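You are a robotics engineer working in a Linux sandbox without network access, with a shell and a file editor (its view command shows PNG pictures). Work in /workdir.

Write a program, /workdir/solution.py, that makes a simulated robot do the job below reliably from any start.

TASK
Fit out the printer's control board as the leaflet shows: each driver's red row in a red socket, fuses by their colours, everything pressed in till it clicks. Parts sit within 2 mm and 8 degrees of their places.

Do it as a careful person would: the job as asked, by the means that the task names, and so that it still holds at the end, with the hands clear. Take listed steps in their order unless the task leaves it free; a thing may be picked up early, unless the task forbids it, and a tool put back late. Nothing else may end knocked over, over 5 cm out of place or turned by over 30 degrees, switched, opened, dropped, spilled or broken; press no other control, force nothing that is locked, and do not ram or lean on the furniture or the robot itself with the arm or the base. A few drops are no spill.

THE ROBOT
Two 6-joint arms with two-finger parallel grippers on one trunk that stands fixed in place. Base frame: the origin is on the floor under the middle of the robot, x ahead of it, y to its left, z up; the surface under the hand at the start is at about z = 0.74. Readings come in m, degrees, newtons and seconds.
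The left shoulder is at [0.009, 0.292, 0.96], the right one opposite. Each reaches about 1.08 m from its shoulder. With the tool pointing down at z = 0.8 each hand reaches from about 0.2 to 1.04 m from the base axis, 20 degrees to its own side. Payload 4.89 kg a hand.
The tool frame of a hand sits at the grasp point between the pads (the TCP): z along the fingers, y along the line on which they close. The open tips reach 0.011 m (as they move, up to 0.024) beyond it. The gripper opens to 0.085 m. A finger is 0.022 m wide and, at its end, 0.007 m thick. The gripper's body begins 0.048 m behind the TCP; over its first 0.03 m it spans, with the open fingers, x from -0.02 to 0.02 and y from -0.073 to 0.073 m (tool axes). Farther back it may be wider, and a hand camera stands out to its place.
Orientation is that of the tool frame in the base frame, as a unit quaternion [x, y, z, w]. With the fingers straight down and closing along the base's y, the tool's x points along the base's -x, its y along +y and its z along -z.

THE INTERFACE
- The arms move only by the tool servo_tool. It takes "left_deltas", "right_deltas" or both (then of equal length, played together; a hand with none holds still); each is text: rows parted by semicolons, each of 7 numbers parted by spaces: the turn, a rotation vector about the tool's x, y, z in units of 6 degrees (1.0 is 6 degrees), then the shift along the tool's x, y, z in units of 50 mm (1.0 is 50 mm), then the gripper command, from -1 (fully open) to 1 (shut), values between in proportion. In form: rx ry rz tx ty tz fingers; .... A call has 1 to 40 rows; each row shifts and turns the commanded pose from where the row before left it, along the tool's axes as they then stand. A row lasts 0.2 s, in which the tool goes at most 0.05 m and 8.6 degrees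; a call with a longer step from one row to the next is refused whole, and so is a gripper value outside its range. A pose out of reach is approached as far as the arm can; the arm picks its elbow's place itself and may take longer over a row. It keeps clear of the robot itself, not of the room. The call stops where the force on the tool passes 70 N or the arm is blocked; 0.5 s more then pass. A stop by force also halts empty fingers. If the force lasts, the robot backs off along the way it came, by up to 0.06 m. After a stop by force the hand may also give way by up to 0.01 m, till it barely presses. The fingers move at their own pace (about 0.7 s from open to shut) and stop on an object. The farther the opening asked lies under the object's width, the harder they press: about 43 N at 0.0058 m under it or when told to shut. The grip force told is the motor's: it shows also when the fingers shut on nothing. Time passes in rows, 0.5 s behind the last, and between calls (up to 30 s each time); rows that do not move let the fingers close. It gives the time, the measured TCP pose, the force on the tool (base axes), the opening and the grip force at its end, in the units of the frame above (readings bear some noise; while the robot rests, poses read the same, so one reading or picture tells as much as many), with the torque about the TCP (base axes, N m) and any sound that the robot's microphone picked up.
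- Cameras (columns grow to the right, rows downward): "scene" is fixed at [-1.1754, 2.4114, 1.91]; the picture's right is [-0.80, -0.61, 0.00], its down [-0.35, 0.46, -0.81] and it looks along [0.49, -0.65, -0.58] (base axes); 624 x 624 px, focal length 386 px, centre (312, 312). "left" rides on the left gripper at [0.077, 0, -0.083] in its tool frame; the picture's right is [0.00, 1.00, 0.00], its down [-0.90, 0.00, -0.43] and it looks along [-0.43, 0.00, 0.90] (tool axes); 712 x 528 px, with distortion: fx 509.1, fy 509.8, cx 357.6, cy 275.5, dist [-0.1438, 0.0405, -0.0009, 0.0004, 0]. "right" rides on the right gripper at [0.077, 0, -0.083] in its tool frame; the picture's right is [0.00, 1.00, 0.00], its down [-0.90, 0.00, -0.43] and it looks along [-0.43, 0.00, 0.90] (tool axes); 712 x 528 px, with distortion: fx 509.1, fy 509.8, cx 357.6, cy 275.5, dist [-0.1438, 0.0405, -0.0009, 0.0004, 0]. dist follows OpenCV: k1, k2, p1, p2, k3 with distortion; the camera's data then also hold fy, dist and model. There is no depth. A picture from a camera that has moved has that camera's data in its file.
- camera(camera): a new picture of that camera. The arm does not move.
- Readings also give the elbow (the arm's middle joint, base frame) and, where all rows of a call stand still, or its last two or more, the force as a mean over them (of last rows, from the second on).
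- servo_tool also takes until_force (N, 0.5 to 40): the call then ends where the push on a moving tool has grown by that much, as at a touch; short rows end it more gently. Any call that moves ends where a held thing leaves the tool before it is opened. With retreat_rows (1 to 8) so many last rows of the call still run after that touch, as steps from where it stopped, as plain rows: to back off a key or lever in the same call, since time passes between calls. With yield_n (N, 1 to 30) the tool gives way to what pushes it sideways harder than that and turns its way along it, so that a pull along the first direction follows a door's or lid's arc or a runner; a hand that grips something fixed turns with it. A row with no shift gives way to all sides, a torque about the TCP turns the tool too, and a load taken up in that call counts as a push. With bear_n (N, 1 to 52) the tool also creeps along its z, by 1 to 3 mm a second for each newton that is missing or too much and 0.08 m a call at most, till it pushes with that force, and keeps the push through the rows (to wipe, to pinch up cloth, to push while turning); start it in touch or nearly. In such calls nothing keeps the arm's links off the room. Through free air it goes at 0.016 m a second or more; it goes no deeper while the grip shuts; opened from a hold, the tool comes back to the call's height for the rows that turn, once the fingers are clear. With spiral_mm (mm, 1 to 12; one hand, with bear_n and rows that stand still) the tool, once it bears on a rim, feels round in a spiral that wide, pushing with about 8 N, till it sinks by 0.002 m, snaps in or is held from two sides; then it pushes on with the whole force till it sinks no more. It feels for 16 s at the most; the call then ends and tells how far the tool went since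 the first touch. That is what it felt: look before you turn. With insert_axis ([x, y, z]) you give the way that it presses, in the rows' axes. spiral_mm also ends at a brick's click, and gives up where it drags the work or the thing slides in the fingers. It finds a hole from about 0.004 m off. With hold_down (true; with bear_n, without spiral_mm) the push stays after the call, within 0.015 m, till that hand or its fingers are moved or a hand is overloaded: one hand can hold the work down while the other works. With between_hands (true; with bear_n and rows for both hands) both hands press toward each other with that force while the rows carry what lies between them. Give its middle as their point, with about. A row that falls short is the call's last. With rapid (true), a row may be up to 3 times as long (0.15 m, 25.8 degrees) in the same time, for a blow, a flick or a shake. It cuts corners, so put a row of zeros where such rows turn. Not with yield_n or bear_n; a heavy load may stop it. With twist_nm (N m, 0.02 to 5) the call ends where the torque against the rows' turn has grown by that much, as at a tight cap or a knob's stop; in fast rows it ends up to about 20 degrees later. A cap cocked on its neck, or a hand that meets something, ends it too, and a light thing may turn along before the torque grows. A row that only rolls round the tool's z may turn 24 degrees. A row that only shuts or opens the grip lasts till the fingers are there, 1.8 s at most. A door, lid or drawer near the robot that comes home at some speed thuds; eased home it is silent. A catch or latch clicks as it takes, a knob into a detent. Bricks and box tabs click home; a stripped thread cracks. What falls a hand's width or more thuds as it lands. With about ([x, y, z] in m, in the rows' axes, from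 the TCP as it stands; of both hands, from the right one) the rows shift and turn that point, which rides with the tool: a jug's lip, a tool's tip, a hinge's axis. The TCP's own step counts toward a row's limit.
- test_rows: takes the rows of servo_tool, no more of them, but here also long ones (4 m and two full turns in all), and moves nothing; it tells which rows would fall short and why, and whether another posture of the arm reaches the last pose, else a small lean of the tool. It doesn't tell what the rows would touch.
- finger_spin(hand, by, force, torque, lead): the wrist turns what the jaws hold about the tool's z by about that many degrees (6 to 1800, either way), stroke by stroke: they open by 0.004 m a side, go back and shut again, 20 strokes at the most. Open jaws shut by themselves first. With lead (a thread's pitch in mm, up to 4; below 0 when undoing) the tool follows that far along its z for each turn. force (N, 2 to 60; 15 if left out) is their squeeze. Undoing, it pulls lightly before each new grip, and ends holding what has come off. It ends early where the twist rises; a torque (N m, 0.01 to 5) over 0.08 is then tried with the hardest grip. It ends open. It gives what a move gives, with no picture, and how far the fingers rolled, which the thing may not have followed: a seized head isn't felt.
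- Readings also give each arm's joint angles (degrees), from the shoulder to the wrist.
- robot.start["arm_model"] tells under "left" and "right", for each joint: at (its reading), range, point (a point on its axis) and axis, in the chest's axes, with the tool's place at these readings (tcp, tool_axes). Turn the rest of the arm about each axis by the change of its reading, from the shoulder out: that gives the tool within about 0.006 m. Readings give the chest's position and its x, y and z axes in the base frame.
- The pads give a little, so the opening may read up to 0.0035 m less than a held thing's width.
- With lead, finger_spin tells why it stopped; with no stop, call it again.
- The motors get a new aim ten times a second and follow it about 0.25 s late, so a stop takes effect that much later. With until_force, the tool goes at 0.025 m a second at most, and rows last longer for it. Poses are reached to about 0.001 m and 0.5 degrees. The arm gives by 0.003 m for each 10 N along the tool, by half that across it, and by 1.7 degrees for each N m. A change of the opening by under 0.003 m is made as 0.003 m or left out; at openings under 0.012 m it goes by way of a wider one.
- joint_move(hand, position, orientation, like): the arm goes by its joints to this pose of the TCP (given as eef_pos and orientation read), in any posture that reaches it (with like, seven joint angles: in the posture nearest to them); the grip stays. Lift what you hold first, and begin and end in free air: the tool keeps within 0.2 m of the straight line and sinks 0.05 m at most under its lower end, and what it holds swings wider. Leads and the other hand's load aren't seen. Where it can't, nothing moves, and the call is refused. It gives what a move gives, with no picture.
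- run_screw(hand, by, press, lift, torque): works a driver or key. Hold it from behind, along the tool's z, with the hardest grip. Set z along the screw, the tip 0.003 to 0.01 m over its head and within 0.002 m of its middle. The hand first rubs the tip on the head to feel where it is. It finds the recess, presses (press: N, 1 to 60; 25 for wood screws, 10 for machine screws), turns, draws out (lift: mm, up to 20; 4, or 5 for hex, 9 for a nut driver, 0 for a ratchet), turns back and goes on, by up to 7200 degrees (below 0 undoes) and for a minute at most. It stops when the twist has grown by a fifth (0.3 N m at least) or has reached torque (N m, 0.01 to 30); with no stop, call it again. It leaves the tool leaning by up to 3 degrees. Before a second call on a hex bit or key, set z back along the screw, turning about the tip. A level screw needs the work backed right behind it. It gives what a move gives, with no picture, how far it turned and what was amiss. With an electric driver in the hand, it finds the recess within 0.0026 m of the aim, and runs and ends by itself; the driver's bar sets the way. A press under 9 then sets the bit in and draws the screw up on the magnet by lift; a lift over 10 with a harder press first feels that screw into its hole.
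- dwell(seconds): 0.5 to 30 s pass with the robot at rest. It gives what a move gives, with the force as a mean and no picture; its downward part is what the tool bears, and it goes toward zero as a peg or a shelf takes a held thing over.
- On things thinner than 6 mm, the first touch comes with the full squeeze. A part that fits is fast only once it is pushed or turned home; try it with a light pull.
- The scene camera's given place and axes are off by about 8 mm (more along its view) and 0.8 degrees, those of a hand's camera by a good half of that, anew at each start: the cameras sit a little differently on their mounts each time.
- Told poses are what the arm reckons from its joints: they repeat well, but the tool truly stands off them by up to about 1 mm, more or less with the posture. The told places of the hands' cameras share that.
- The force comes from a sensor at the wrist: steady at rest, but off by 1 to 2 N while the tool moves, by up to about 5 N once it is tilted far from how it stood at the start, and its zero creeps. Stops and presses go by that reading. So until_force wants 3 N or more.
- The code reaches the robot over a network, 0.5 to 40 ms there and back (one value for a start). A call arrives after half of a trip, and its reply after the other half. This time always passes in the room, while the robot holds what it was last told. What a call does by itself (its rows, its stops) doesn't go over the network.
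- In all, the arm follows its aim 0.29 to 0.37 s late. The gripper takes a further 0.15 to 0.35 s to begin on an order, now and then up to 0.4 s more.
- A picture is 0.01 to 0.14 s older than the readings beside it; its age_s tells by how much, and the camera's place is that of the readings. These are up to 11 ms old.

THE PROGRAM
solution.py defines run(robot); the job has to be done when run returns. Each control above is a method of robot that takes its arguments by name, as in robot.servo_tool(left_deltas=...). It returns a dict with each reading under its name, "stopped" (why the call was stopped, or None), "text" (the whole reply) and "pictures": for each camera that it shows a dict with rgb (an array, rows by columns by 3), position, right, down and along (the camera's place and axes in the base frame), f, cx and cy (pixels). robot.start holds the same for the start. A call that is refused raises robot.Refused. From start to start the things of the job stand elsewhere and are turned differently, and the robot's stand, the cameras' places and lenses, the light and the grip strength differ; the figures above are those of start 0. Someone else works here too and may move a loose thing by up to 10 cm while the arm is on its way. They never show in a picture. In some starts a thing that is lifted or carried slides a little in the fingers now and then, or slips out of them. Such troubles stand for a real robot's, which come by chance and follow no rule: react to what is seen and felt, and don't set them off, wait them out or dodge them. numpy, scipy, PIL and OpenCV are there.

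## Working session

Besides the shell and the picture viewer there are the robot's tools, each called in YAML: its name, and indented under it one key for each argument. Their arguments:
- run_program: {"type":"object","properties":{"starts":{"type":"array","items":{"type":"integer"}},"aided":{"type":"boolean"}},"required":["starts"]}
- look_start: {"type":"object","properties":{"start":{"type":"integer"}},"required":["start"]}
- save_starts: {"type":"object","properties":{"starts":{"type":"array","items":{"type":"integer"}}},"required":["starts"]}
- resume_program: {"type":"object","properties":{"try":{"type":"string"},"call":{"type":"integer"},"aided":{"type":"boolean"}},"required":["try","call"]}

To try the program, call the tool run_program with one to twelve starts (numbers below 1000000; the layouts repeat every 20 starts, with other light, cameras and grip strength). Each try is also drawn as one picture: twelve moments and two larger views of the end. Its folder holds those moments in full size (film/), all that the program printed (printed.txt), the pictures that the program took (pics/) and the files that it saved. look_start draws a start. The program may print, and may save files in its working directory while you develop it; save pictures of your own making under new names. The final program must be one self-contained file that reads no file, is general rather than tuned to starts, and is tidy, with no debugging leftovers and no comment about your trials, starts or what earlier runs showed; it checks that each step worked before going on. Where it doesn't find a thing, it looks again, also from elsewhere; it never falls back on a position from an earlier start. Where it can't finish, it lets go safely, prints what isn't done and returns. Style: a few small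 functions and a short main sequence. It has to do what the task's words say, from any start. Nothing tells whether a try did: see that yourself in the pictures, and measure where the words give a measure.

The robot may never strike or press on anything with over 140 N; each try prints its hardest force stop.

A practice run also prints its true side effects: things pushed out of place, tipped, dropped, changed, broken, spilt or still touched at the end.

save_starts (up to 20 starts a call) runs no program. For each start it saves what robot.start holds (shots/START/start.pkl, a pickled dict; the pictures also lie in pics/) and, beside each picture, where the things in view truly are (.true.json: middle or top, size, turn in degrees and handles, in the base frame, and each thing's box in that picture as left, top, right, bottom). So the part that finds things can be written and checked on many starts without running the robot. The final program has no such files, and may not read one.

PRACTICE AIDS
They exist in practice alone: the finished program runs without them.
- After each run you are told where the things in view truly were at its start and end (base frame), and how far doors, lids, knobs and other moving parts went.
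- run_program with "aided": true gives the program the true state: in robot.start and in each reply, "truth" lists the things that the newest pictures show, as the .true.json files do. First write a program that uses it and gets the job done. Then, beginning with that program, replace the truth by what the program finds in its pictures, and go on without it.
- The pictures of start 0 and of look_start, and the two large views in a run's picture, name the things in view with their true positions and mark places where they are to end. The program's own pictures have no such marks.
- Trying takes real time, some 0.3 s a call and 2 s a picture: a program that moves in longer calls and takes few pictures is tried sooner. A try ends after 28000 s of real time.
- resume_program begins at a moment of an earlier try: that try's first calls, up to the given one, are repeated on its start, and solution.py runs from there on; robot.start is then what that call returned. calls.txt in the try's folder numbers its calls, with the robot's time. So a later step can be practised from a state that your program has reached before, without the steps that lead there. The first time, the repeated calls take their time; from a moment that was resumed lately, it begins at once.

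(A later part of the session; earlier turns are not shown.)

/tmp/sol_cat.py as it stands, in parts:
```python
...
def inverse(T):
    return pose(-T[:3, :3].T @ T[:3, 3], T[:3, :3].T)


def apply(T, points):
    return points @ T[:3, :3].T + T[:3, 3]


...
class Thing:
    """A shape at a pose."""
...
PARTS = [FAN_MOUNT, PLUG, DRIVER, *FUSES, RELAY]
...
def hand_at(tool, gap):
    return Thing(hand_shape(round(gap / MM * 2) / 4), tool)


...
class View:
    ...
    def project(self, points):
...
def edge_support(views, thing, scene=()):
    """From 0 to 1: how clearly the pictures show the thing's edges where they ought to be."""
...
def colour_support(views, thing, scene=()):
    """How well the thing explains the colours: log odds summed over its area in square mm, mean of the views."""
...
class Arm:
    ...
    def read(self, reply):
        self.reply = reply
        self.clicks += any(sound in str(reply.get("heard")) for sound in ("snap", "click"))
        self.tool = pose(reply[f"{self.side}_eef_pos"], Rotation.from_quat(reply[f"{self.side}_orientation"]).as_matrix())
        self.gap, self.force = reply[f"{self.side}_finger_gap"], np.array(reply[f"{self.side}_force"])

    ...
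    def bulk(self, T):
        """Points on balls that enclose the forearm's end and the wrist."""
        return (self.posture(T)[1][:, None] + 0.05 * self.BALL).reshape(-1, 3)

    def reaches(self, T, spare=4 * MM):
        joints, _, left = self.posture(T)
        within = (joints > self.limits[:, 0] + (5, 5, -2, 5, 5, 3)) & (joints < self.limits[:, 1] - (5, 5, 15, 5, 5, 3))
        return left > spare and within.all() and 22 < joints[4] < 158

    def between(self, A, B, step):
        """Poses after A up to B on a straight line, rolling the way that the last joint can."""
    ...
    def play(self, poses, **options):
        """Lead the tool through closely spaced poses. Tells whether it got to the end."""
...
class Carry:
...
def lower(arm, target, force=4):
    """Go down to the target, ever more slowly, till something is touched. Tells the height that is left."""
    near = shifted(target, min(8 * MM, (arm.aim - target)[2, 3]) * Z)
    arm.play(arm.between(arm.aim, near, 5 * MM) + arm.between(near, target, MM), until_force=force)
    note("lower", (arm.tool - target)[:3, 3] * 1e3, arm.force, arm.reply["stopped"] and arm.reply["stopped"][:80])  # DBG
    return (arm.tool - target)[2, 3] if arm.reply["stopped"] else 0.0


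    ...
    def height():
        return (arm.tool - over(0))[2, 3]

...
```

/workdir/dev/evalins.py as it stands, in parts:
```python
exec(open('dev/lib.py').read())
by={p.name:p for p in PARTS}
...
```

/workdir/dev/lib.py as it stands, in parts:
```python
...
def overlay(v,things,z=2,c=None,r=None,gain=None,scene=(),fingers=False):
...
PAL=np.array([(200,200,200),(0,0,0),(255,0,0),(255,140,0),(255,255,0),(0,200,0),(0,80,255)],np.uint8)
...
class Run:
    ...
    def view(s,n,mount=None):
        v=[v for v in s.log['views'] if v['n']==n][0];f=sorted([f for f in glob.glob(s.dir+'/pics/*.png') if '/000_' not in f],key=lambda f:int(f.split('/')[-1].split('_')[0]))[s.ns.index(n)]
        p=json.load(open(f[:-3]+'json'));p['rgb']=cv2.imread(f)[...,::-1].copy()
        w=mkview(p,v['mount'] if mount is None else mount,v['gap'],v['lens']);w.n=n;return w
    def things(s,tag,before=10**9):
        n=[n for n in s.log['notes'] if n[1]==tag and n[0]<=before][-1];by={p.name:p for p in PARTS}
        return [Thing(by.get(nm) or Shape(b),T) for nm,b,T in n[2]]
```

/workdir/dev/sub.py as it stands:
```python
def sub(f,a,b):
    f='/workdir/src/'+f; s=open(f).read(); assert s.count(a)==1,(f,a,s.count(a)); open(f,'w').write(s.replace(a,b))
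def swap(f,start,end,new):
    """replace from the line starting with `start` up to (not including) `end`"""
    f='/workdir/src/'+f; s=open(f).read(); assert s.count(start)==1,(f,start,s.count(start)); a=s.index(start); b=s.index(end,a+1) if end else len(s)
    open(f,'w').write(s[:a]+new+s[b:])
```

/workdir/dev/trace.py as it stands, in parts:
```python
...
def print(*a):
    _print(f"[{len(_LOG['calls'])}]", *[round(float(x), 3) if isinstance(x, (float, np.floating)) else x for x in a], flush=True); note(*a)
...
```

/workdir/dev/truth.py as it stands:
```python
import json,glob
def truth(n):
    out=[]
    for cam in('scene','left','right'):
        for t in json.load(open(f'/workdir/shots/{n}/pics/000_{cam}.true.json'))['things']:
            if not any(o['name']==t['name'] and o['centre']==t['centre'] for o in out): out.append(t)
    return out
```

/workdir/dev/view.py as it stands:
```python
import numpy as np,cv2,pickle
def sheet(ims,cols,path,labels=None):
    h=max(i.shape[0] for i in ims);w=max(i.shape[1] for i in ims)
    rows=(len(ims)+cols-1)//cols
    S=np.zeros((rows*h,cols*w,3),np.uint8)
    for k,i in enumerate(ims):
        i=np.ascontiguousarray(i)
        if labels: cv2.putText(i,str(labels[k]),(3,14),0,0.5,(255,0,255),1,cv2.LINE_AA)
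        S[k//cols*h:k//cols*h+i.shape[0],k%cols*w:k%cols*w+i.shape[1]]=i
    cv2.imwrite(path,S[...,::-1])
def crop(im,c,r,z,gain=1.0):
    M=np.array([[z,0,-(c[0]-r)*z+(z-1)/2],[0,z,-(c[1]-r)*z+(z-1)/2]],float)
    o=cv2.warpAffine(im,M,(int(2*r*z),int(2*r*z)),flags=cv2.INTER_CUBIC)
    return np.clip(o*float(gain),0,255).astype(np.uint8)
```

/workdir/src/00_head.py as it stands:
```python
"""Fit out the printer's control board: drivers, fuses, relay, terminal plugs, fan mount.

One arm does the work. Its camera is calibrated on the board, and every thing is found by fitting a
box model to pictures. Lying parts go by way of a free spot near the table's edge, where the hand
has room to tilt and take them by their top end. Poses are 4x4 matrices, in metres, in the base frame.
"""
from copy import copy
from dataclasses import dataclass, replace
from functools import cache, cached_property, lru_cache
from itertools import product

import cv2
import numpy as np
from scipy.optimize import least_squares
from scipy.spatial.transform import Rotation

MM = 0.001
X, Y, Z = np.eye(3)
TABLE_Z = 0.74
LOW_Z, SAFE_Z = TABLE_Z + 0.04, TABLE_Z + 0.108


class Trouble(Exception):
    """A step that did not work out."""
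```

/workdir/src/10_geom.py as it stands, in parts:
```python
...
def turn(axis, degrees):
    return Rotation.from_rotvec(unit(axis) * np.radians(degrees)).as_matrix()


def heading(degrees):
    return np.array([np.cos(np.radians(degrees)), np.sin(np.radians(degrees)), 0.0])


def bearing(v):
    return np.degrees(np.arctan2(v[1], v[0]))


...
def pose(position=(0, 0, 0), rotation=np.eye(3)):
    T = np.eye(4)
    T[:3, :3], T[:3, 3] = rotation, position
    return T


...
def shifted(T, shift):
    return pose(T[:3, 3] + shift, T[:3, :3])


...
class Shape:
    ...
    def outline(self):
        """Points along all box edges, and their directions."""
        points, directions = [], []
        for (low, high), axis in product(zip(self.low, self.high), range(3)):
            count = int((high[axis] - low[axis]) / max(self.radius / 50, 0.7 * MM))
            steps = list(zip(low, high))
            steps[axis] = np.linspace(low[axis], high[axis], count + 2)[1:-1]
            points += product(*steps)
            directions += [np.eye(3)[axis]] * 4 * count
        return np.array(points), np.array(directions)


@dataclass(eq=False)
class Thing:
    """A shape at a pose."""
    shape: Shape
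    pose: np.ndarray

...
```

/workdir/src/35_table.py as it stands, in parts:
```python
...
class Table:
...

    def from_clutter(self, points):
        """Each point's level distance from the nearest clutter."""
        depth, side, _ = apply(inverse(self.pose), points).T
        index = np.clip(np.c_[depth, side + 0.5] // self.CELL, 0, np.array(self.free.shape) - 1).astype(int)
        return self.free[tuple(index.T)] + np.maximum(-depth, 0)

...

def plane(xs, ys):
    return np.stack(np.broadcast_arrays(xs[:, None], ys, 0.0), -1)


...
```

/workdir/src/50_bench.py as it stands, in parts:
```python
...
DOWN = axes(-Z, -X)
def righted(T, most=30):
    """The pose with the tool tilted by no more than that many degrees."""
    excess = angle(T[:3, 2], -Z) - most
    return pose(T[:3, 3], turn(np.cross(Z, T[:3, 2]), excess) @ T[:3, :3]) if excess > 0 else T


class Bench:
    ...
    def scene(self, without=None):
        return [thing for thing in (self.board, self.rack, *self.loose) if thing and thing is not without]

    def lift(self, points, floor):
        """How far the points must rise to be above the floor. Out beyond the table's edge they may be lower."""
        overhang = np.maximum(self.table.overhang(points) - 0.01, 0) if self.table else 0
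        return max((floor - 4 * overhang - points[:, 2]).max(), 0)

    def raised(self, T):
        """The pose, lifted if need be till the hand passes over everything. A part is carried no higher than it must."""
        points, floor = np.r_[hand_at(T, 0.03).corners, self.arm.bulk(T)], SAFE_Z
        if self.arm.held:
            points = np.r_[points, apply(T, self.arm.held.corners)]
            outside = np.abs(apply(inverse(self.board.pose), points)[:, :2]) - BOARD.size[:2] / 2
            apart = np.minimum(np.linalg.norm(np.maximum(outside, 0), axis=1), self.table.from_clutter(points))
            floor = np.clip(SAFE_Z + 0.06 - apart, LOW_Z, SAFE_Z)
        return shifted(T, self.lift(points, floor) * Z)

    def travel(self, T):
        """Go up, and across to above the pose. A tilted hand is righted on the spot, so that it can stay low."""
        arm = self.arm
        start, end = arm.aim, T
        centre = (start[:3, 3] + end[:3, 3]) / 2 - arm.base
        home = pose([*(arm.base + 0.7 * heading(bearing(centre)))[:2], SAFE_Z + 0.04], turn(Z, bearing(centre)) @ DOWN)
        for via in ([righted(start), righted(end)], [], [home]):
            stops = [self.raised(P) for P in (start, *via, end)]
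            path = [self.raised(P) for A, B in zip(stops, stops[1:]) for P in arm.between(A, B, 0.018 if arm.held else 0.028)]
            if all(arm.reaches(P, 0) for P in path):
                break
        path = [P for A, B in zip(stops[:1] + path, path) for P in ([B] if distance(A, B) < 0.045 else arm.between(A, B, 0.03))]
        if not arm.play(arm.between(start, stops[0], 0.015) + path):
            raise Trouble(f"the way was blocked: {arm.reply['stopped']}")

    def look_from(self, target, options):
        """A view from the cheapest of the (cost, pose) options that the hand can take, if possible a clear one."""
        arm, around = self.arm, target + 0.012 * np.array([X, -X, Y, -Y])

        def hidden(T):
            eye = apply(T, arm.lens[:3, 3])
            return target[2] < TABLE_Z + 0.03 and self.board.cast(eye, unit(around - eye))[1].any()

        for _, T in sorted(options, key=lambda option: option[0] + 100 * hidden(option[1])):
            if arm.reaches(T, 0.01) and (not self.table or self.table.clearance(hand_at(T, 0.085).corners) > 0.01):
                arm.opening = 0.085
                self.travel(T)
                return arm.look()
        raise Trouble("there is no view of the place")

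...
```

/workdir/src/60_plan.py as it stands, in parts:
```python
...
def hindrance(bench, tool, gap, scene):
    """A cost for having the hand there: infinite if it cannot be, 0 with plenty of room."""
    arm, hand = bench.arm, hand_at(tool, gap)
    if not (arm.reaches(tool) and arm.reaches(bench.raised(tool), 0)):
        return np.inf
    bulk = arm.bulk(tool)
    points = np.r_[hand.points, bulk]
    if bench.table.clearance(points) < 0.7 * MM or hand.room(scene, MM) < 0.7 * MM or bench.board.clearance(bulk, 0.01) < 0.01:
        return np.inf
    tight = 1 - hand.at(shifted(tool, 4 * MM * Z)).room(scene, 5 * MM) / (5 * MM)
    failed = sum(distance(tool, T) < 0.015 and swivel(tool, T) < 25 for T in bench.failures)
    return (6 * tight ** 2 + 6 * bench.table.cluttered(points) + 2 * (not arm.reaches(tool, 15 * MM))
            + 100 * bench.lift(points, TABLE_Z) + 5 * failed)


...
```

run_program:
  starts: [3,8,11,13,14,17]
  aided: true

```text
start 3: the program ran to its end; ended at 1457 s after 666 calls; force stops 0; side effects: cb driver0 on the floor; cb relay on the floor; picture: runs/024_start3/film.png
truly, at the start (base frame, m): control unit middle [0.836, -0.156, 0.786], turned -81.0 degrees; stepper driver middle [0.736, 0.0, 0.747], turned 63.0 degrees; stepper driver middle [0.657, 0.013, 0.747], turned -158.0 degrees; stepper driver middle [0.926, 0.012, 0.747], turned 93.0 degrees; stepper driver middle [0.729, 0.047, 0.747], turned -67.0 degrees; stepper driver middle [0.793, -0.002, 0.751], turned 83.0 degrees; red fuse middle [0.903, -0.345, 0.742], turned 77.0 degrees; blue fuse middle [0.725, -0.384, 0.742], turned -133.0 degrees; yellow fuse middle [0.894, -0.43, 0.742], turned 131.0 degrees; relay middle [0.686, -0.475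, 0.748], turned -178.0 degrees; terminal plug middle [0.77, -0.491, 0.746], turned -164.0 degrees; fan mount middle [0.655, -0.134, 0.747], turned -101.0 degrees; red tape gun middle [0.816, 0.209, 0.769], turned 10.0 degrees; fuse rack middle [0.802, -0.32, 0.745], turned -90.0 degrees; shipping carton right bottom flap middle [0.7, 0.415, 0.744], turned to -0.0 degrees (shut 90.0, open 0.0)
truly, at the end (base frame, m): control unit middle [0.836, -0.156, 0.786], turned -81.0 degrees; stepper driver middle [0.122, -0.865, 0.007], turned -144.0 degrees; stepper driver middle [0.848, -0.098, 0.807], turned -81.0 degrees; stepper driver middle [0.86, -0.181, 0.807], turned -81.0 degrees; stepper driver middle [0.852, -0.125, 0.807], turned -81.0 degrees; stepper driver middle [0.856, -0.153, 0.807], turned -81.0 degrees; red fuse middle [0.838, -0.024, 0.742], turned 113.0 degrees; blue fuse middle [0.713, -0.219, 0.742], turned 54.0 degrees; yellow fuse middle [0.748, -0.126, 0.742], turned 125.0 degrees; terminal plug middle [0.741, -0.253, 0.746], turned -165.0 degrees; terminal plug middle [0.825, -0.106, 0.801], turned -77.0 degrees; fan mount middle [0.82, -0.179, 0.817], turned 99.0 degrees; fuse rack middle [0.802, -0.32, 0.745], turned -90.0 degrees; control board leaflet middle [1.112, -0.096, 0.873], turned -93.0 degrees; shipping carton left bottom flap middle [0.7, 0.625, 0.748], turned to 0.0 degrees (shut 90.0, open 0.0); shipping carton front bottom flap middle [0.696, 0.595, 0.742], turned to 0.0 degrees (shut 90.0, open 0.0)
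truly, parts that move: shipping carton right bottom flap turns from 90 (shut) to 0 (open) degrees: -0 at the start, -0 to -0 on the way, -0 at the end; shipping carton left bottom flap turns from 90 (shut) to 0 (open) degrees: 0 at the start, 0 to 0 on the way, 0 at the end; shipping carton front bottom flap turns from 90 (shut) to 0 (open) degrees: 0 at the start, 0 to 0 on the way, 0 at the end; shipping carton back bottom flap turns from 90 (shut) to 0 (open) degrees: 0 at the start, 0 to 0 on the way, 0 at the end; shipping carton back wall turns from 90 (shut) to 0 (open) degrees: 178 at the start, 178 to 178 on the way, 178 at the end; shipping carton back top flap turns from 90 (shut) to 0 (open) degrees: 0 at the start, 0 to 0 on the way, 0 at the end; shipping carton right wall turns from 90 (shut) to 0 (open) degrees: 2 at the start, 2 to 2 on the way, 2 at the end; shipping carton right top flap turns from 90 (shut) to 0 (open) degrees: -0 at the start, -0 to -0 on the way, -0 at the end
[43] inserting 5
[150] driver: it is not in the fingers
[188] driver: it is not in the fingers
[306] driver: it is not to be seen
[334] driver: it is not to be seen
[368] driver: it is not where it was
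[396] driver: it is not to be seen
[421] red fuse it is not in the fingers
[472] dropped blue fuse [ 0.82 -0.21  0.79]
[512] dropped yellow fuse [ 0.79 -0.16  0.79]
[552] dropped relay [ 0.8  -0.1   0.79]
[592] dropped plug [ 0.83 -0.1   0.79]
[633] dropped plug [ 0.83 -0.22  0.79]
[657] dropped fan mount [ 0.83 -0.18  0.79]
[666] cpu 240.369

start 8: the program ran to its end; ended at 1671 s after 746 calls; force stops 0; side effects: cb terminal0 on the floor; cb relay on the floor; picture: runs/024_start8/film.png
truly, at the start (base frame, m): control unit middle [0.846, -0.16, 0.786], turned -90.0 degrees; stepper driver middle [0.78, 0.023, 0.747], turned -5.0 degrees; stepper driver middle [0.838, 0.023, 0.747], turned -177.0 degrees; stepper driver middle [0.744, -0.027, 0.747], turned 167.0 degrees; stepper driver middle [0.898, 0.014, 0.747], turned 137.0 degrees; stepper driver middle [0.958, -0.001, 0.747], turned -74.0 degrees; red fuse middle [0.808, -0.386, 0.742], turned -19.0 degrees; blue fuse middle [0.644, -0.25, 0.742], turned -97.0 degrees; yellow fuse middle [0.9, -0.336, 0.745], turned -80.0 degrees; relay middle [0.639, -0.354, 0.748], turned -130.0 degrees; terminal plug middle [0.828, -0.467, 0.746], turned -50.0 degrees; terminal plug middle [0.72, -0.438, 0.746], turned -68.0 degrees; fan mount middle [0.675, -0.071, 0.747], turned 89.0 degrees; red tape gun middle [0.816, 0.209, 0.769], turned 10.0 degrees; shipping carton right bottom flap middle [0.7, 0.415, 0.744], turned to -0.0 degrees (shut 90.0, open 0.0); shipping carton back bottom flap middle [0.696, 0.445, 0.751], turned to 0.0 degrees (shut 90.0, open 0.0)
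truly, at the end (base frame, m): control unit middle [0.845, -0.16, 0.786], turned -90.0 degrees; stepper driver middle [0.865, -0.132, 0.807], turned -90.0 degrees; stepper driver middle [0.865, -0.104, 0.807], turned -90.0 degrees; stepper driver middle [0.865, -0.188, 0.807], turned -90.0 degrees; stepper driver middle [0.865, -0.16, 0.807], turned -90.0 degrees; stepper driver middle [0.865, -0.216, 0.807], turned -90.0 degrees; red fuse middle [0.733, -0.147, 0.742], turned 22.0 degrees; blue fuse middle [0.985, -0.111, 0.742], turned 44.0 degrees; yellow fuse middle [0.784, -0.042, 0.742], turned -129.0 degrees; relay middle [1.186, -0.886, 0.008], turned 122.0 degrees; terminal plug middle [0.654, -0.716, 0.01], turned -112.0 degrees; terminal plug middle [0.839, -0.175, 0.8], turned -89.0 degrees; fan mount middle [0.732, -0.165, 0.752], turned 100.0 degrees; control board leaflet middle [1.111, -0.138, 0.873], turned -92.0 degrees; fuse rack middle [0.871, -0.316, 0.745], turned -80.0 degrees; shipping carton left bottom flap middle [0.7, 0.625, 0.748], turned to 0.0 degrees (shut 90.0, open 0.0)
truly, parts that move: shipping carton right bottom flap turns from 90 (shut) to 0 (open) degrees: -0 at the start, -0 to -0 on the way, -0 at the end; shipping carton back bottom flap turns from 90 (shut) to 0 (open) degrees: 0 at the start, 0 to 0 on the way, 0 at the end; shipping carton left bottom flap turns from 90 (shut) to 0 (open) degrees: 0 at the start, 0 to 0 on the way, 0 at the end; shipping carton back wall turns from 90 (shut) to 0 (open) degrees: 178 at the start, 178 to 178 on the way, 178 at the end; shipping carton right wall turns from 90 (shut) to 0 (open) degrees: 2 at the start, 2 to 2 on the way, 2 at the end; shipping carton back top flap turns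 from 90 (shut) to 0 (open) degrees: 0 at the start, 0 to 0 on the way, 0 at the end; shipping carton right top flap turns from 90 (shut) to 0 (open) degrees: -0 at the start, -0 to -0 on the way, -0 at the end
[41] inserting 5
[111] driver: it is not where it was
[271] driver: it does not go in
[361] driver: it is not to be seen
[389] driver: it is not to be seen
[527] dropped red fuse [ 0.85 -0.14  0.79]
[567] dropped blue fuse [ 0.84 -0.1   0.79]
[607] dropped yellow fuse [ 0.81 -0.15  0.79]
[633] dropped relay [ 0.81 -0.19  0.79]
[673] dropped plug [ 0.82 -0.21  0.79]
[713] dropped plug [ 0.83 -0.17  0.79]
[737] dropped fan mount [ 0.83 -0.18  0.79]
[746] cpu 232.019

start 11: the program ran to its end; ended at 1234 s after 477 calls; force stops 0; side effects: cb fuse yellow on the floor; picture: runs/024_start11/film.png
truly, at the start (base frame, m): control unit middle [0.844, -0.185, 0.786], turned -94.0 degrees; stepper driver middle [0.709, -0.046, 0.747], turned 56.0 degrees; stepper driver middle [0.773, 0.019, 0.747], turned -88.0 degrees; stepper driver middle [0.661, -0.1, 0.747], turned -170.0 degrees; stepper driver middle [0.878, 0.041, 0.747], turned -80.0 degrees; stepper driver middle [0.869, -0.021, 0.747], turned 105.0 degrees; red fuse middle [0.882, -0.4, 0.742], turned 121.0 degrees; blue fuse middle [0.7, -0.184, 0.742], turned -101.0 degrees; yellow fuse middle [0.877, -0.337, 0.743], turned 83.0 degrees; terminal plug middle [0.728, -0.457, 0.746], turned -76.0 degrees; terminal plug middle [0.677, -0.224, 0.746], turned 131.0 degrees; fan mount middle [0.91, -0.482, 0.747], turned -18.0 degrees; red tape gun middle [0.816, 0.159, 0.769], turned 10.0 degrees
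truly, at the end (base frame, m): control unit middle [0.844, -0.185, 0.786], turned -94.0 degrees; stepper driver middle [0.709, -0.046, 0.747], turned 56.0 degrees; stepper driver middle [0.837, -0.242, 0.804], turned -92.0 degrees; stepper driver middle [0.817, -0.208, 0.813], turned 178.0 degrees; stepper driver middle [1.007, -0.173, 0.75], turned -135.0 degrees; stepper driver middle [0.954, 0.068, 0.747], turned 145.0 degrees; red fuse middle [0.627, 0.0, 0.742], turned 47.0 degrees; blue fuse middle [0.705, -0.304, 0.742], turned -56.0 degrees; yellow fuse middle [0.803, 0.622, 0.002], turned -139.0 degrees; relay middle [0.948, -0.264, 0.748], turned -88.0 degrees; terminal plug middle [0.781, 0.03, 0.746], turned -109.0 degrees; terminal plug middle [0.618, -0.226, 0.746], turned -47.0 degrees; fan mount middle [0.846, -0.219, 0.827], turned -91.0 degrees; red tape gun middle [0.816, 0.159, 0.769], turned 10.0 degrees; fuse rack middle [0.855, -0.366, 0.745], turned -91.0 degrees; control board leaflet middle [1.119, -0.244, 0.873], turned -89.0 degrees
truly, parts that move: shipping carton left bottom flap turns from 90 (shut) to 0 (open) degrees: 0 at the start, 0 to 0 on the way, 0 at the end; shipping carton right bottom flap turns from 90 (shut) to 0 (open) degrees: -0 at the start, -0 to -0 on the way, -0 at the end; shipping carton back bottom flap turns from 90 (shut) to 0 (open) degrees: 0 at the start, 0 to 0 on the way, 0 at the end; shipping carton back wall turns from 90 (shut) to 0 (open) degrees: 178 at the start, 178 to 178 on the way, 178 at the end; shipping carton back top flap turns from 90 (shut) to 0 (open) degrees: 0 at the start, 0 to 0 on the way, 0 at the end; shipping carton right top flap turns from 90 (shut) to 0 (open) degrees: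 -0 at the start, -0 to -0 on the way, -0 at the end; shipping carton right wall turns from 90 (shut) to 0 (open) degrees: 2 at the start, 2 to 2 on the way, 2 at the end
[44] inserting 0
[81] driver it is not in the fingers
[131] dropped driver [ 0.87 -0.18  0.79]
[170] dropped driver [ 0.85 -0.26  0.79]
[223] dropped driver [ 0.84 -0.13  0.79]
[244] dropped driver [ 0.84 -0.17  0.79]
[263] red fuse it is not in the fingers
[293] blue fuse it is not in the fingers
[344] dropped yellow fuse [ 0.84 -0.15  0.79]
[357] relay it is not where it was
[411] dropped plug [ 0.83 -0.12  0.79]
[449] dropped plug [ 0.82 -0.25  0.79]
[471] dropped fan mount [ 0.85 -0.21  0.79]
[477] cpu 200.04

start 13: the program ran to its end; ended at 2559 s after 1080 calls; force stops 1, the hardest at 70 N; side effects: cb fuse blue on the floor; picture: runs/024_start13/film.png
truly, at the start (base frame, m): control unit middle [0.838, -0.191, 0.786], turned -96.0 degrees; stepper driver middle [0.721, -0.163, 0.747], turned 117.0 degrees; stepper driver middle [0.769, 0.025, 0.747], turned -45.0 degrees; stepper driver middle [0.839, -0.006, 0.747], turned 75.0 degrees; stepper driver middle [0.978, -0.056, 0.747], turned 73.0 degrees; stepper driver middle [0.922, -0.056, 0.747], turned 23.0 degrees; red fuse middle [0.86, -0.385, 0.742], turned 57.0 degrees; blue fuse middle [0.694, -0.224, 0.742], turned 7.0 degrees; yellow fuse middle [0.777, -0.374, 0.745], turned -135.0 degrees; relay middle [0.684, -0.5, 0.748], turned -93.0 degrees; terminal plug middle [0.942, -0.336, 0.746], turned 49.0 degrees; fan mount middle [0.659, -0.091, 0.747], turned -85.0 degrees; red tape gun middle [0.816, 0.159, 0.769], turned 10.0 degrees; fuse rack middle [0.739, -0.362, 0.745], turned -87.0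 degrees; shipping carton right bottom flap middle [0.7, 0.365, 0.744], turned to -0.0 degrees (shut 90.0, open 0.0)
truly, at the end (base frame, m): control unit middle [0.838, -0.191, 0.786], turned -96.0 degrees; stepper driver middle [0.855, -0.221, 0.807], turned -97.0 degrees; stepper driver middle [0.851, -0.249, 0.807], turned -97.0 degrees; stepper driver middle [0.67, 0.249, 0.747], turned -82.0 degrees; stepper driver middle [0.665, -0.29, 0.751], turned 0.0 degrees; stepper driver middle [0.858, -0.193, 0.807], turned -97.0 degrees; red fuse middle [0.942, -0.26, 0.742], turned 134.0 degrees; blue fuse middle [-0.247, -0.623, 0.002], turned -171.0 degrees; yellow fuse middle [0.777, -0.374, 0.745], turned -135.0 degrees; relay middle [0.663, 0.067, 0.748], turned -91.0 degrees; terminal plug middle [0.768, -0.089, 0.746], turned 135.0 degrees; terminal plug middle [0.67, 0.172, 0.751], turned 89.0 degrees; fan mount middle [0.826, -0.185, 0.813], turned -102.0 degrees; control board leaflet middle [1.107, -0.316, 0.873], turned -87.0 degrees; fuse rack middle [0.739, -0.362, 0.745], turned -87.0 degrees; red tape gun middle [0.816, 0.159, 0.769], turned 10.0 degrees
truly, parts that move: shipping carton right bottom flap turns from 90 (shut) to 0 (open) degrees: -0 at the start, -0 to -0 on the way, -0 at the end; shipping carton left bottom flap turns from 90 (shut) to 0 (open) degrees: 0 at the start, 0 to 0 on the way, 0 at the end; shipping carton back bottom flap turns from 90 (shut) to 0 (open) degrees: 0 at the start, 0 to 0 on the way, 0 at the end; shipping carton right top flap turns from 90 (shut) to 0 (open) degrees: -0 at the start, -0 to -0 on the way, -0 at the end; shipping carton right wall turns from 90 (shut) to 0 (open) degrees: 2 at the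 start, 2 to 2 on the way, 2 at the end; shipping carton back top flap turns from 90 (shut) to 0 (open) degrees: 0 at the start, 0 to 0 on the way, 0 at the end; shipping carton back wall turns from 90 (shut) to 0 (open) degrees: 178 at the start, 178 to 178 on the way, 178 at the end
[40] inserting 5
[62] driver: it is not where it was
[135] driver: it is not where it was
[180] driver: it is not where it was
[238] driver: it is not where it was
[245] driver: it is not where it was
[279] driver: it is not where it was
[329] driver: it is not where it was
[385] driver: it is not where it was
[392] driver: it is not where it was
[442] driver: it is not where it was
[486] driver: it is not where it was
[616] driver: it is not where it was
[650] driver: it is not where it was
[738] driver: it has shifted in the fingers
[831] red fuse it is not in the fingers
[865] dropped blue fuse [ 0.8  -0.24  0.79]
[880] yellow fuse there is no way to take hold of it
[922] relay it is not where it was
[981] plug it is not where it was
[1047] dropped plug [ 0.82 -0.2   0.79]
[1071] dropped fan mount [ 0.84 -0.2   0.79]
[1080] cpu 592.05

start 14: the program ran to its end; ended at 1212 s after 560 calls; force stops 0; side effects: cb relay on the floor; picture: runs/024_start14/film.png
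truly, at the start (base frame, m): control unit middle [0.717, 0.555, 0.786], turned -42.0 degrees; stepper driver middle [0.544, 0.59, 0.747], turned 27.0 degrees; stepper driver middle [0.488, 0.564, 0.747], turned -114.0 degrees; stepper driver middle [0.522, 0.637, 0.751], turned -71.0 degrees; stepper driver middle [0.599, 0.707, 0.747], turned -23.0 degrees; stepper driver middle [0.733, 0.68, 0.747], turned 49.0 degrees; red fuse middle [0.865, 0.407, 0.742], turned 80.0 degrees; yellow fuse middle [0.753, 0.313, 0.742], turned 123.0 degrees; relay middle [0.542, 0.396, 0.748], turned 158.0 degrees; terminal plug middle [0.91, 0.352, 0.746], turned -129.0 degrees; terminal plug middle [0.927, 0.306, 0.746], turned 1.0 degrees; fan mount middle [0.638, 0.445, 0.747], turned -62.0 degrees; red tape gun middle [0.429, 0.795, 0.769], turned 55.0 degrees
truly, at the end (base frame, m): control unit middle [0.717, 0.555, 0.786], turned -42.0 degrees; stepper driver middle [0.751, 0.551, 0.807], turned -42.0 degrees; stepper driver middle [0.688, 0.607, 0.807], turned -42.0 degrees; stepper driver middle [0.709, 0.588, 0.807], turned -41.0 degrees; stepper driver middle [0.772, 0.532, 0.807], turned -41.0 degrees; stepper driver middle [0.73, 0.57, 0.807], turned -41.0 degrees; blue fuse middle [0.718, 0.646, 0.749], turned -169.0 degrees; yellow fuse middle [0.852, 0.511, 0.742], turned 173.0 degrees; terminal plug middle [0.685, 0.58, 0.8], turned -177.0 degrees; terminal plug middle [0.764, 0.51, 0.806], turned -36.0 degrees; fan mount middle [0.675, 0.469, 0.747], turned -33.0 degrees; control board leaflet middle [0.969, 0.668, 0.873], turned -39.0 degrees; fuse rack middle [0.793, 0.412, 0.745], turned -45.0 degrees; motor shaft middle [0.467, -0.77, 0.809], turned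 to -0.0 degrees (shut 0.0, open 360.0); double gear middle [0.537, -0.679, 0.751], turned -135.0 degrees; gearbox frame middle [0.428, -0.81, 0.8], turned -135.0 degrees
truly, parts that move: shipping carton right wall turns from 90 (shut) to 0 (open) degrees: 2 at the start, 2 to 2 on the way, 2 at the end; shipping carton back bottom flap turns from 90 (shut) to 0 (open) degrees: 0 at the start, 0 to 0 on the way, 0 at the end; shipping carton back wall turns from 90 (shut) to 0 (open) degrees: 178 at the start, 178 to 178 on the way, 178 at the end; shipping carton right top flap turns from 90 (shut) to 0 (open) degrees: -0 at the start, -0 to -0 on the way, -0 at the end; shipping carton back top flap turns from 90 (shut) to 0 (open) degrees: 0 at the start, 0 to 0 on the way, 0 at the end; motor shaft turns from 0 (shut) to 360 (open) degrees: -0 at the start, -0 to -0 on the way, -0 at the end
[54] inserting 5
[327] dropped red fuse [0.72 0.53 0.79]
[367] dropped blue fuse [0.73 0.58 0.79]
[407] dropped yellow fuse [0.73 0.52 0.79]
[447] dropped relay [0.65 0.58 0.79]
[487] dropped plug [0.7  0.57 0.79]
[527] dropped plug [0.74 0.57 0.79]
[551] dropped fan mount [0.73 0.52 0.79]
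[560] cpu 119.158

start 17: the program ran to its end; ended at 1455 s after 642 calls; force stops 0; side effects: none; picture: runs/024_start17/film.png
truly, at the start (base frame, m): control unit middle [0.806, -0.123, 0.786], turned -98.0 degrees; stepper driver middle [0.763, 0.066, 0.747], turned -39.0 degrees; stepper driver middle [0.656, 0.002, 0.747], turned 142.0 degrees; stepper driver middle [0.769, 0.02, 0.747], turned -5.0 degrees; stepper driver middle [0.905, 0.089, 0.747], turned 79.0 degrees; stepper driver middle [0.916, -0.041, 0.747], turned 45.0 degrees; red fuse middle [0.914, -0.261, 0.742], turned -29.0 degrees; blue fuse middle [0.661, -0.322, 0.742], turned 67.0 degrees; yellow fuse middle [0.746, -0.374, 0.742], turned 51.0 degrees; relay middle [0.914, -0.184, 0.748], turned 70.0 degrees; terminal plug middle [0.625, -0.139, 0.746], turned -88.0 degrees; terminal plug middle [0.973, -0.45, 0.746], turned -2.0 degrees; fan mount middle [0.676, -0.15, 0.747], turned -89.0 degrees; red tape gun middle [0.816, 0.209, 0.769], turned 10.0 degrees; fuse rack middle [0.802, -0.32, 0.745], turned -90.0 degrees
truly, at the end (base frame, m): control unit middle [0.806, -0.123, 0.786], turned -98.0 degrees; stepper driver middle [0.658, 0.141, 0.747], turned 9.0 degrees; stepper driver middle [0.833, -0.07, 0.807], turned -98.0 degrees; stepper driver middle [0.731, -0.162, 0.747], turned -104.0 degrees; stepper driver middle [0.829, -0.098, 0.807], turned -98.0 degrees; stepper driver middle [0.791, -0.072, 0.805], turned -97.0 degrees; red fuse middle [0.709, -0.063, 0.742], turned -12.0 degrees; blue fuse middle [0.811, -0.045, 0.827], turned 89.0 degrees; yellow fuse middle [0.802, -0.137, 0.797], turned -15.0 degrees; relay middle [0.715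, -0.212, 0.748], turned -92.0 degrees; terminal plug middle [0.816, -0.065, 0.805], turned -14.0 degrees; terminal plug middle [0.803, -0.182, 0.805], turned -97.0 degrees; fan mount middle [0.788, -0.105, 0.821], turned -109.0 degrees; fuse rack middle [0.802, -0.32, 0.745], turned -90.0 degrees; control board leaflet middle [1.101, -0.103, 0.873], turned -88.0 degrees; red tape gun middle [0.816, 0.209, 0.769], turned 10.0 degrees
truly, parts that move: shipping carton left bottom flap turns from 90 (shut) to 0 (open) degrees: 0 at the start, 0 to 0 on the way, 0 at the end; shipping carton front bottom flap turns from 90 (shut) to 0 (open) degrees: 0 at the start, 0 to 0 on the way, 0 at the end; shipping carton back bottom flap turns from 90 (shut) to 0 (open) degrees: 0 at the start, 0 to 0 on the way, 0 at the end; shipping carton back wall turns from 90 (shut) to 0 (open) degrees: 178 at the start, 178 to 178 on the way, 178 at the end; shipping carton right bottom flap turns from 90 (shut) to 0 (open) degrees: -0 at the start, -0 to -0 on the way, -0 at the end; shipping carton right wall turns from 90 (shut) to 0 (open) degrees: 2 at the start, 2 to 2 on the way, 2 at the end; shipping carton back top flap turns from 90 (shut) to 0 (open) degrees: 0 at the start, 0 to 0 on the way, 0 at the end; shipping carton right top flap turns from 90 (shut) to 0 (open) degrees: -0 at the start, -0 to -0 on the way, -0 at the end
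[47] inserting 2
[103] driver: it is not in the fingers
[238] dropped driver [ 0.76 -0.15  0.79]
[295] dropped driver [ 0.77 -0.17  0.79]
[351] dropped driver [ 0.8  -0.08  0.79]
[391] dropped red fuse [ 0.79 -0.1   0.79]
[432] dropped blue fuse [ 0.77 -0.12  0.79]
[473] dropped yellow fuse [ 0.81 -0.12  0.79]
[513] dropped relay [ 0.79 -0.2   0.79]
[569] dropped plug [ 0.81 -0.19  0.79]
[609] dropped plug [ 0.82 -0.1   0.79]
[633] dropped fan mount [ 0.81 -0.11  0.79]
[642] cpu 185.802
```

```bash
cd /workdir; grep -E "calibrated|part |inspect" runs/024_start13/notes.txt | cut -c1-150 | head -24; cat dev/drops.py | head -30
```

```text
[22] calibrated [ 838.14 -190.88  786.34] -97.165 [ 0.03 -0.18  0.57] [ 4.05  1.76 -0.28] [0.58 0.54 0.57 0.54]
[40] part 1.35 plug [ 952.13 -231.03  745.4 ] tilt 89.2 xz 0.00 yz 1.00 yaw -146.9 low -0.2
[40] part 1.228 yellow fuse [ 777.67 -370.8   742.45] tilt 88.9 xz -1.00 yz 0.00 yaw 44.2 low -0.2
[40] part 1.193 plug [ 944.52 -335.94  745.72] tilt 90.1 xz -0.00 yz 1.00 yaw -41.7 low 0.1
[40] part 1.12 blue fuse [ 694.24 -223.88  742.75] tilt 87.9 xz -1.00 yz 0.00 yaw -174.4 low 0.2
[40] part 1.117 red fuse [ 862.26 -387.05  742.41] tilt 88.3 xz -1.00 yz 0.01 yaw -125.4 low -0.2
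[40] part 1.113 relay [ 684.73 -500.7   747.65] tilt 89.3 xz 0.03 yz 1.00 yaw 176.6 low -0.5
[40] part 1.11 fan mount [658.21 -91.31 748.05] tilt 0.7 xz 0.00 yz -0.01 yaw -85.9 low 0.3
[40] part 1.107 driver [772.49  24.99 747.34] tilt 102.6 xz 0.98 yz 0.01 yaw -44.8 low -0.1
[40] part 1.064 driver [920.89 -55.96 747.16] tilt 100.8 xz 0.98 yz -0.00 yaw 23.0 low -0.2
[40] part 1.014 driver [977.21 -56.51 747.41] tilt 102.4 xz 0.98 yz -0.00 yaw 71.9 low 0.1
[40] part 0.968 driver [ 719.21 -164.69  747.31] tilt 102.1 xz -0.98 yz 0.00 yaw 114.8 low -0.1
[40] part 0.864 driver [838.19  -4.99 747.38] tilt 102.0 xz 0.98 yz 0.01 yaw 74.9 low -0.1
[46] inspect 0.864 driver [768.37  23.82 745.41] tilt 102.1 xz 0.98 yz 0.00 yaw -46.1 low -1.9 [-4.12 -1.17 -1.92]
[62] inspect 0.76 driver [666.53  66.13 751.81] tilt 0.3 xz -0.00 yz 0.00 yaw -178.1 low 0.3 [-1.09 -0.67  0.31]
[96] part 1.341 plug [ 951.92 -231.04  745.41] tilt 89.2 xz 0.00 yz 1.00 yaw -146.9 low -0.2
[96] part 1.324 yellow fuse [ 776.73 -377.14  742.47] tilt 88.4 xz -1.00 yz -0.01 yaw 43.7 low -0.1
[96] part 1.177 plug [ 944.32 -335.9   745.71] tilt 90.7 xz 0.00 yz 1.00 yaw -40.9 low 0.0
[96] part 1.097 fan mount [658.38 -90.99 748.05] tilt 1.0 xz -0.00 yz 0.02 yaw 94.2 low 0.2
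[96] part 1.094 relay [ 684.69 -500.63  747.68] tilt 89.4 xz 0.03 yz 1.00 yaw 176.6 low -0.4
[96] part 1.086 blue fuse [ 694.09 -223.93  742.64] tilt 88.1 xz -1.00 yz 0.00 yaw -174.2 low 0.1
[96] part 1.083 red fuse [ 862.11 -387.06  742.38] tilt 88.2 xz -1.00 yz 0.01 yaw -124.8 low -0.2
[96] part 1.071 driver [920.79 -55.91 747.24] tilt 100.9 xz 0.98 yz -0.00 yaw 22.9 low -0.2
[96] part 1.003 driver [977.14 -56.52 747.4 ] tilt 102.4 xz 0.98 yz -0.00 yaw 71.5 low 0.0
import pickle,sys,glob,numpy as np,os
for d in sorted(glob.glob('/workdir/runs/*')):
    if not os.path.exists(d+'/trace.pkl') or (len(sys.argv)>1 and os.path.basename(d)<sys.argv[1]): continue
    C=pickle.load(open(d+'/trace.pkl','rb'))['calls']
    side='left' if int(d.split('start')[1].split('_')[0])%20 in(5,14) else 'right'
    held=None;n_c=0;out=[]
    for n,(name,k,r) in enumerate(C,1):
        if side+'_finger_gap' not in r or r[side+'_finger_gap'] is None: continue
        g,f=r[side+'_finger_gap'],r[side+'_finger_force'];p=np.array(r[side+'_eef_pos'])
        if held is None and g>0.003 and f>25: held=(n,r['time_s'],p,g);n_c+=1
        elif held is not None and (g<0.002 or 'left the tool' in str(r['stopped'])):
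            out.append(f"   drop call {n} (+{n-held[0]}) gap {held[3]} dt {r['time_s']-held[1]:.1f} moved {np.round((p-held[2])*1e3)} {str(r['stopped'])[:60]} {r.get('heard')}");held=None
        elif held is not None and f<5: held=None
    if n_c: print(os.path.basename(d),'carries',n_c);print('\n'.join(out))
```

```bash
cd /workdir; cat > /tmp/a.py <<'E'
exec(open('dev/lib.py').read())
R=Run('024_start13'); by={p.name:p for p in PARTS}; ims=[];lab=[]
for nt in [n for n in R.log['notes'] if n[1]=='inspect'][:6]:
    th=Thing(by[nt[2][0][0]],nt[2][0][2])
    for k in [k for k in R.ns if k<=nt[0]][-2:]:
        v=R.view(k); c=v.project(th.middle); ims.append(overlay(v,[th],z=2.6,c=c,r=50)); lab.append(f"{k} {nt[3]['score']:.2f} {edge_support([v],th):.2f} {colour_support([v],th)/th.shape.area:.1f}")
    ims.append(crop(PAL[v.tint],c,50,2.6)); lab.append('')
sheet(ims,6,'v/a.png',lab)
E
python3 /tmp/a.py
```

```text
(no output)
```

View /workdir/v/a.png

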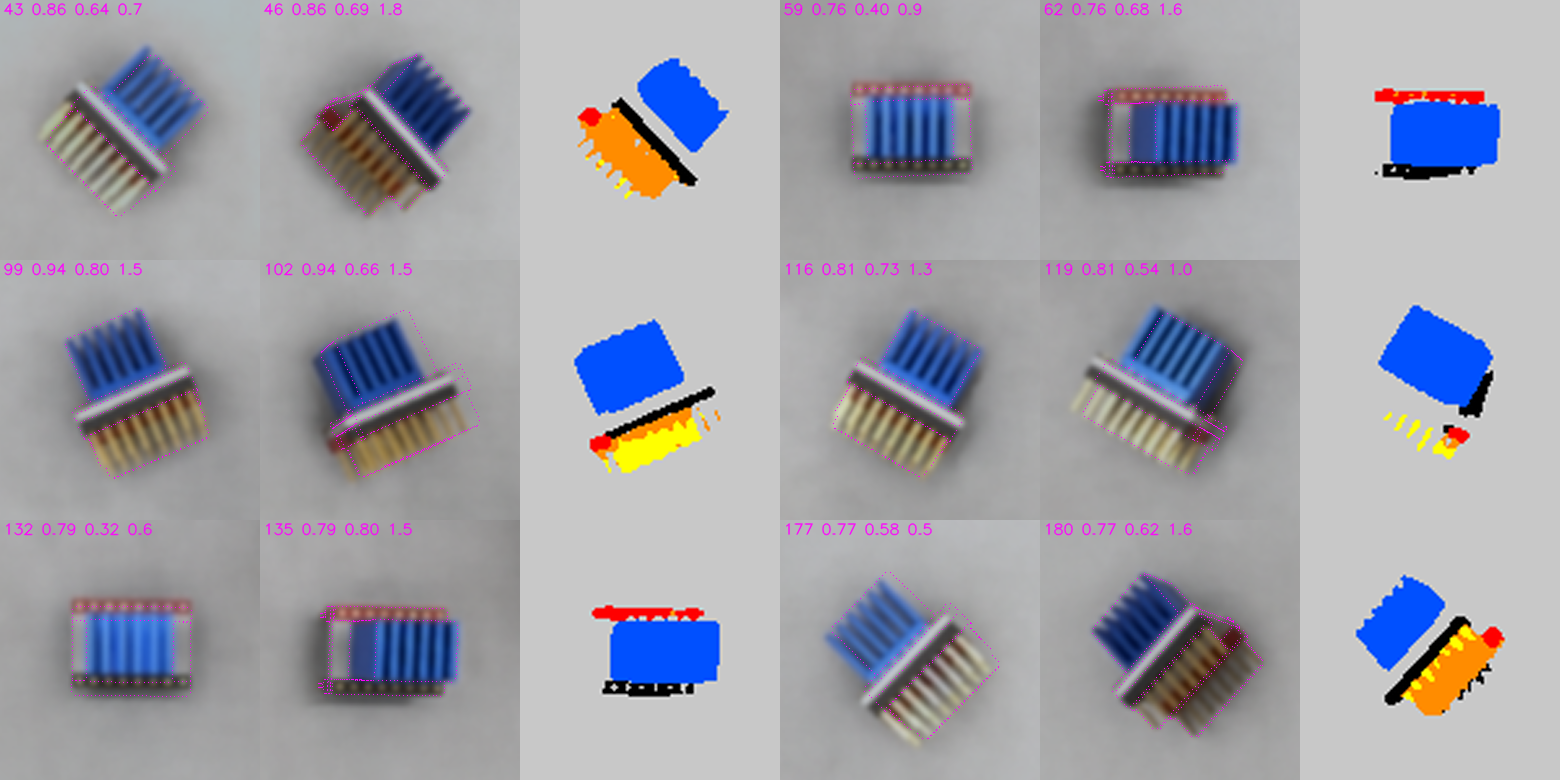

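```bash
cd /workdir; cat > dev/falls.py <<'E'
exec(open('dev/lib.py').read())
NM={'driver':'stepper driver','plug':'terminal plug'}
for d in sorted(glob.glob('runs/02[04]_*'))+sorted(glob.glob('runs/019_*')):
    R=Run(d.split('/')[-1]); side='left' if R.start%20 in(5,14) else 'right'; board=R.things('scene',[n for n in R.log['notes'] if n[1]=='scene'][0][0])[0]
    held=None
    for n,(name,k,r) in enumerate(R.calls,1):
        if r.get(side+'_finger_gap') is None: continue
        g,f=r[side+'_finger_gap'],r[side+'_finger_force'];p=np.array(r[side+'_eef_pos'])
        if held is None and g>0.003 and f>25: held=(n,r['time_s'],p,g)
        elif held is not None and (g<0.002 or 'left the tool' in str(r['stopped'])):
            loc=apply(inverse(board.pose),p)*1e3
            print(R.start,'call',n,'gap',round(held[3]*1e3),'tcp',(p*1e3).round(),'board xy',loc[:2].round(),'OVER' if (abs(loc[:2])<(110,65)).all() else '',r.get('heard')); held=None
        elif held is not None and f<5: held=None
E
python3 dev/falls.py
```

```text
7 call 74 gap 20 tcp [647.  89. 863.] board xy [201. 261.]  None
9 call 128 gap 14 tcp [731. -63. 865.] board xy [ 78. 144.]  None
9 call 646 gap 22 tcp [ 916. -307.  845.] board xy [-160.  -49.]  None
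11 call 81 gap 14 tcp [ 785. -196.  884.] board xy [ 15. -57.] OVER thud
11 call 263 gap 22 tcp [658.  34. 873.] board xy [-206. -200.]  thud
11 call 293 gap 19 tcp [ 700. -176.  867.] board xy [   0. -144.]  None
3 call 150 gap 20 tcp [723.  12. 865.] board xy [-183.  -86.]  None
3 call 421 gap 19 tcp [697. -51. 879.] board xy [-125. -122.]  thud
7 call 638 gap 22 tcp [ 914. -393.  822.] board xy [-198. -119.]  None
7 call 683 gap 22 tcp [ 853. -316.  873.] board xy [-139.  -40.]  thud
```

```bash
cd /workdir; cp -r src bak/src_024; cat > /tmp/ed.py <<'E'
exec(open('dev/sub.py').read())
sub('00_head.py','from scipy.optimize import least_squares\n','from scipy.ndimage import maximum_filter1d\nfrom scipy.optimize import least_squares\n')
sub('00_head.py','LOW_Z, SAFE_Z = TABLE_Z + 0.04, TABLE_Z + 0.108\n','SAFE_Z = TABLE_Z + 0.108\n')
sub('10_geom.py','''        return np.array(points), np.array(directions)
''','''        return np.array(points), np.array(directions)

    @cached_property
    def cloud(self):
        """Points throughout the boxes, at most 15 mm apart."""
        return np.array([point for ends in zip(self.low, self.high)
                         for point in product(*(np.linspace(a, b, 2 + int((b - a) / 0.015)) for a, b in zip(*ends)))])
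''')
swap('35_table.py','    def from_clutter(self, points):','def plane(xs, ys)','''    def cell(self, points):
        """The rows and columns of the cells under the points."""
        depth, side, _ = apply(inverse(self.pose), points).T
        return tuple(np.clip(np.c_[depth, side + 0.5] // self.CELL, 0, np.array(self.free.shape) - 1).astype(int).T)

    def cluttered(self, points):
        return (self.free[self.cell(points[points[:, 2] < TABLE_Z + self.TALL])] < 0.012).any()

    @lru_cache(1)
    def relief(self, *scene):
        """For each cell, the top of the highest thing within 12 mm of it."""
        tops = np.float32(TABLE_Z + self.TALL * (self.free < 0.02))
        for box in np.concatenate([thing.corners for thing in scene]).reshape(-1, 8, 3):
            outline = cv2.convexHull(np.int32(np.column_stack(self.cell(box)[::-1])))
            tops = np.maximum(tops, cv2.fillConvexPoly(np.zeros_like(tops), outline, box[:, 2].max()))
        return cv2.dilate(tops, cv2.getStructuringElement(cv2.MORPH_ELLIPSE, (13, 13)))


''')
swap('50_bench.py','    def lift(self, points, floor):','    def look_from(','''    def lift(self, points, floor):
        """How far the points must rise to be above the floor. Out beyond the table's edge they may be lower."""
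        overhang = np.maximum(self.table.overhang(points) - 0.01, 0) if self.table else 0
        return (floor - 4 * overhang - points[:, 2]).max()

    def raised(self, T):
        """The pose at travelling height. An empty hand passes over everything; a part is carried just clear of what is below."""
        arm = self.arm
        if not arm.held:
            return shifted(T, max(self.lift(np.r_[hand_at(T, 0.03).corners, arm.bulk(T)], SAFE_Z), 0) * Z)
        points = np.r_[apply(T, hand_at(T, arm.gap).shape.cloud), apply(T @ arm.held.pose, arm.held.shape.cloud), arm.bulk(T)]
        return shifted(T, self.lift(points, self.table.relief(*self.scene())[self.table.cell(points)] + 0.01) * Z)

    def route(self, *stops):
        """Poses by way of the stops, each high enough for its neighbours too."""
        stops, step = [self.raised(T) for T in stops], 0.015 if self.arm.held else 0.028
        path = stops[:1] + [self.raised(T) for A, B in zip(stops, stops[1:]) for T in self.arm.between(A, B, step)]
        return [shifted(T, (z - T[2, 3]) * Z) for T, z in zip(path, maximum_filter1d([T[2, 3] for T in path], 3))]

    def routes(self, start, end):
        """Ways between two poses, best first. A tilted hand is righted on the spot, and parts go round the board."""
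        arm, A, B = self.arm, righted(start), righted(end)
        found, way = [self.route(start, A, B, end)], arm.between(A, B, 0.01)
        for corner in apply(self.board.pose, np.array(list(product((-0.15, 0.15), (-0.105, 0.105), (0,))))) if arm.held else ():
            if -self.table.overhang(corner[None])[0] > 0.05:
                before, after = (np.linalg.norm(corner - T[:3, 3]) for T in (A, B))
                found.append(self.route(start, A, pose(corner, way[int(len(way) * before / (before + after))][:3, :3]), B, end))
        yield from sorted(found, key=lambda path: sum((T[2, 3] - TABLE_Z) ** 2 for T in path))
        yield self.route(start, end)
        ahead = bearing((start + end)[:3, 3] / 2 - arm.base)
        yield self.route(start, pose([*(arm.base + 0.7 * heading(ahead))[:2], SAFE_Z + 0.04], turn(Z, ahead) @ DOWN), end)

    def travel(self, T):
        """Go up, and across to above the pose."""
        arm = self.arm
        for path in self.routes(arm.aim, T):
            if all(arm.reaches(P, 0) for P in path):
                break
        path = [P for A, B in zip([arm.aim] + path, path) for P in arm.between(A, B, 0.02 if arm.held else 0.03)]
        if not arm.play(path):
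            raise Trouble(f"the way was blocked: {arm.reply['stopped']}")

''')
sub('60_plan.py','+ 100 * bench.lift(points, TABLE_Z) + 5 * failed)','+ 100 * max(bench.lift(points, TABLE_Z), 0) + 5 * failed)')
E
python3 /tmp/ed.py; grep -n "LOW_Z\|from_clutter" src/*
```

```text
(no output)
```

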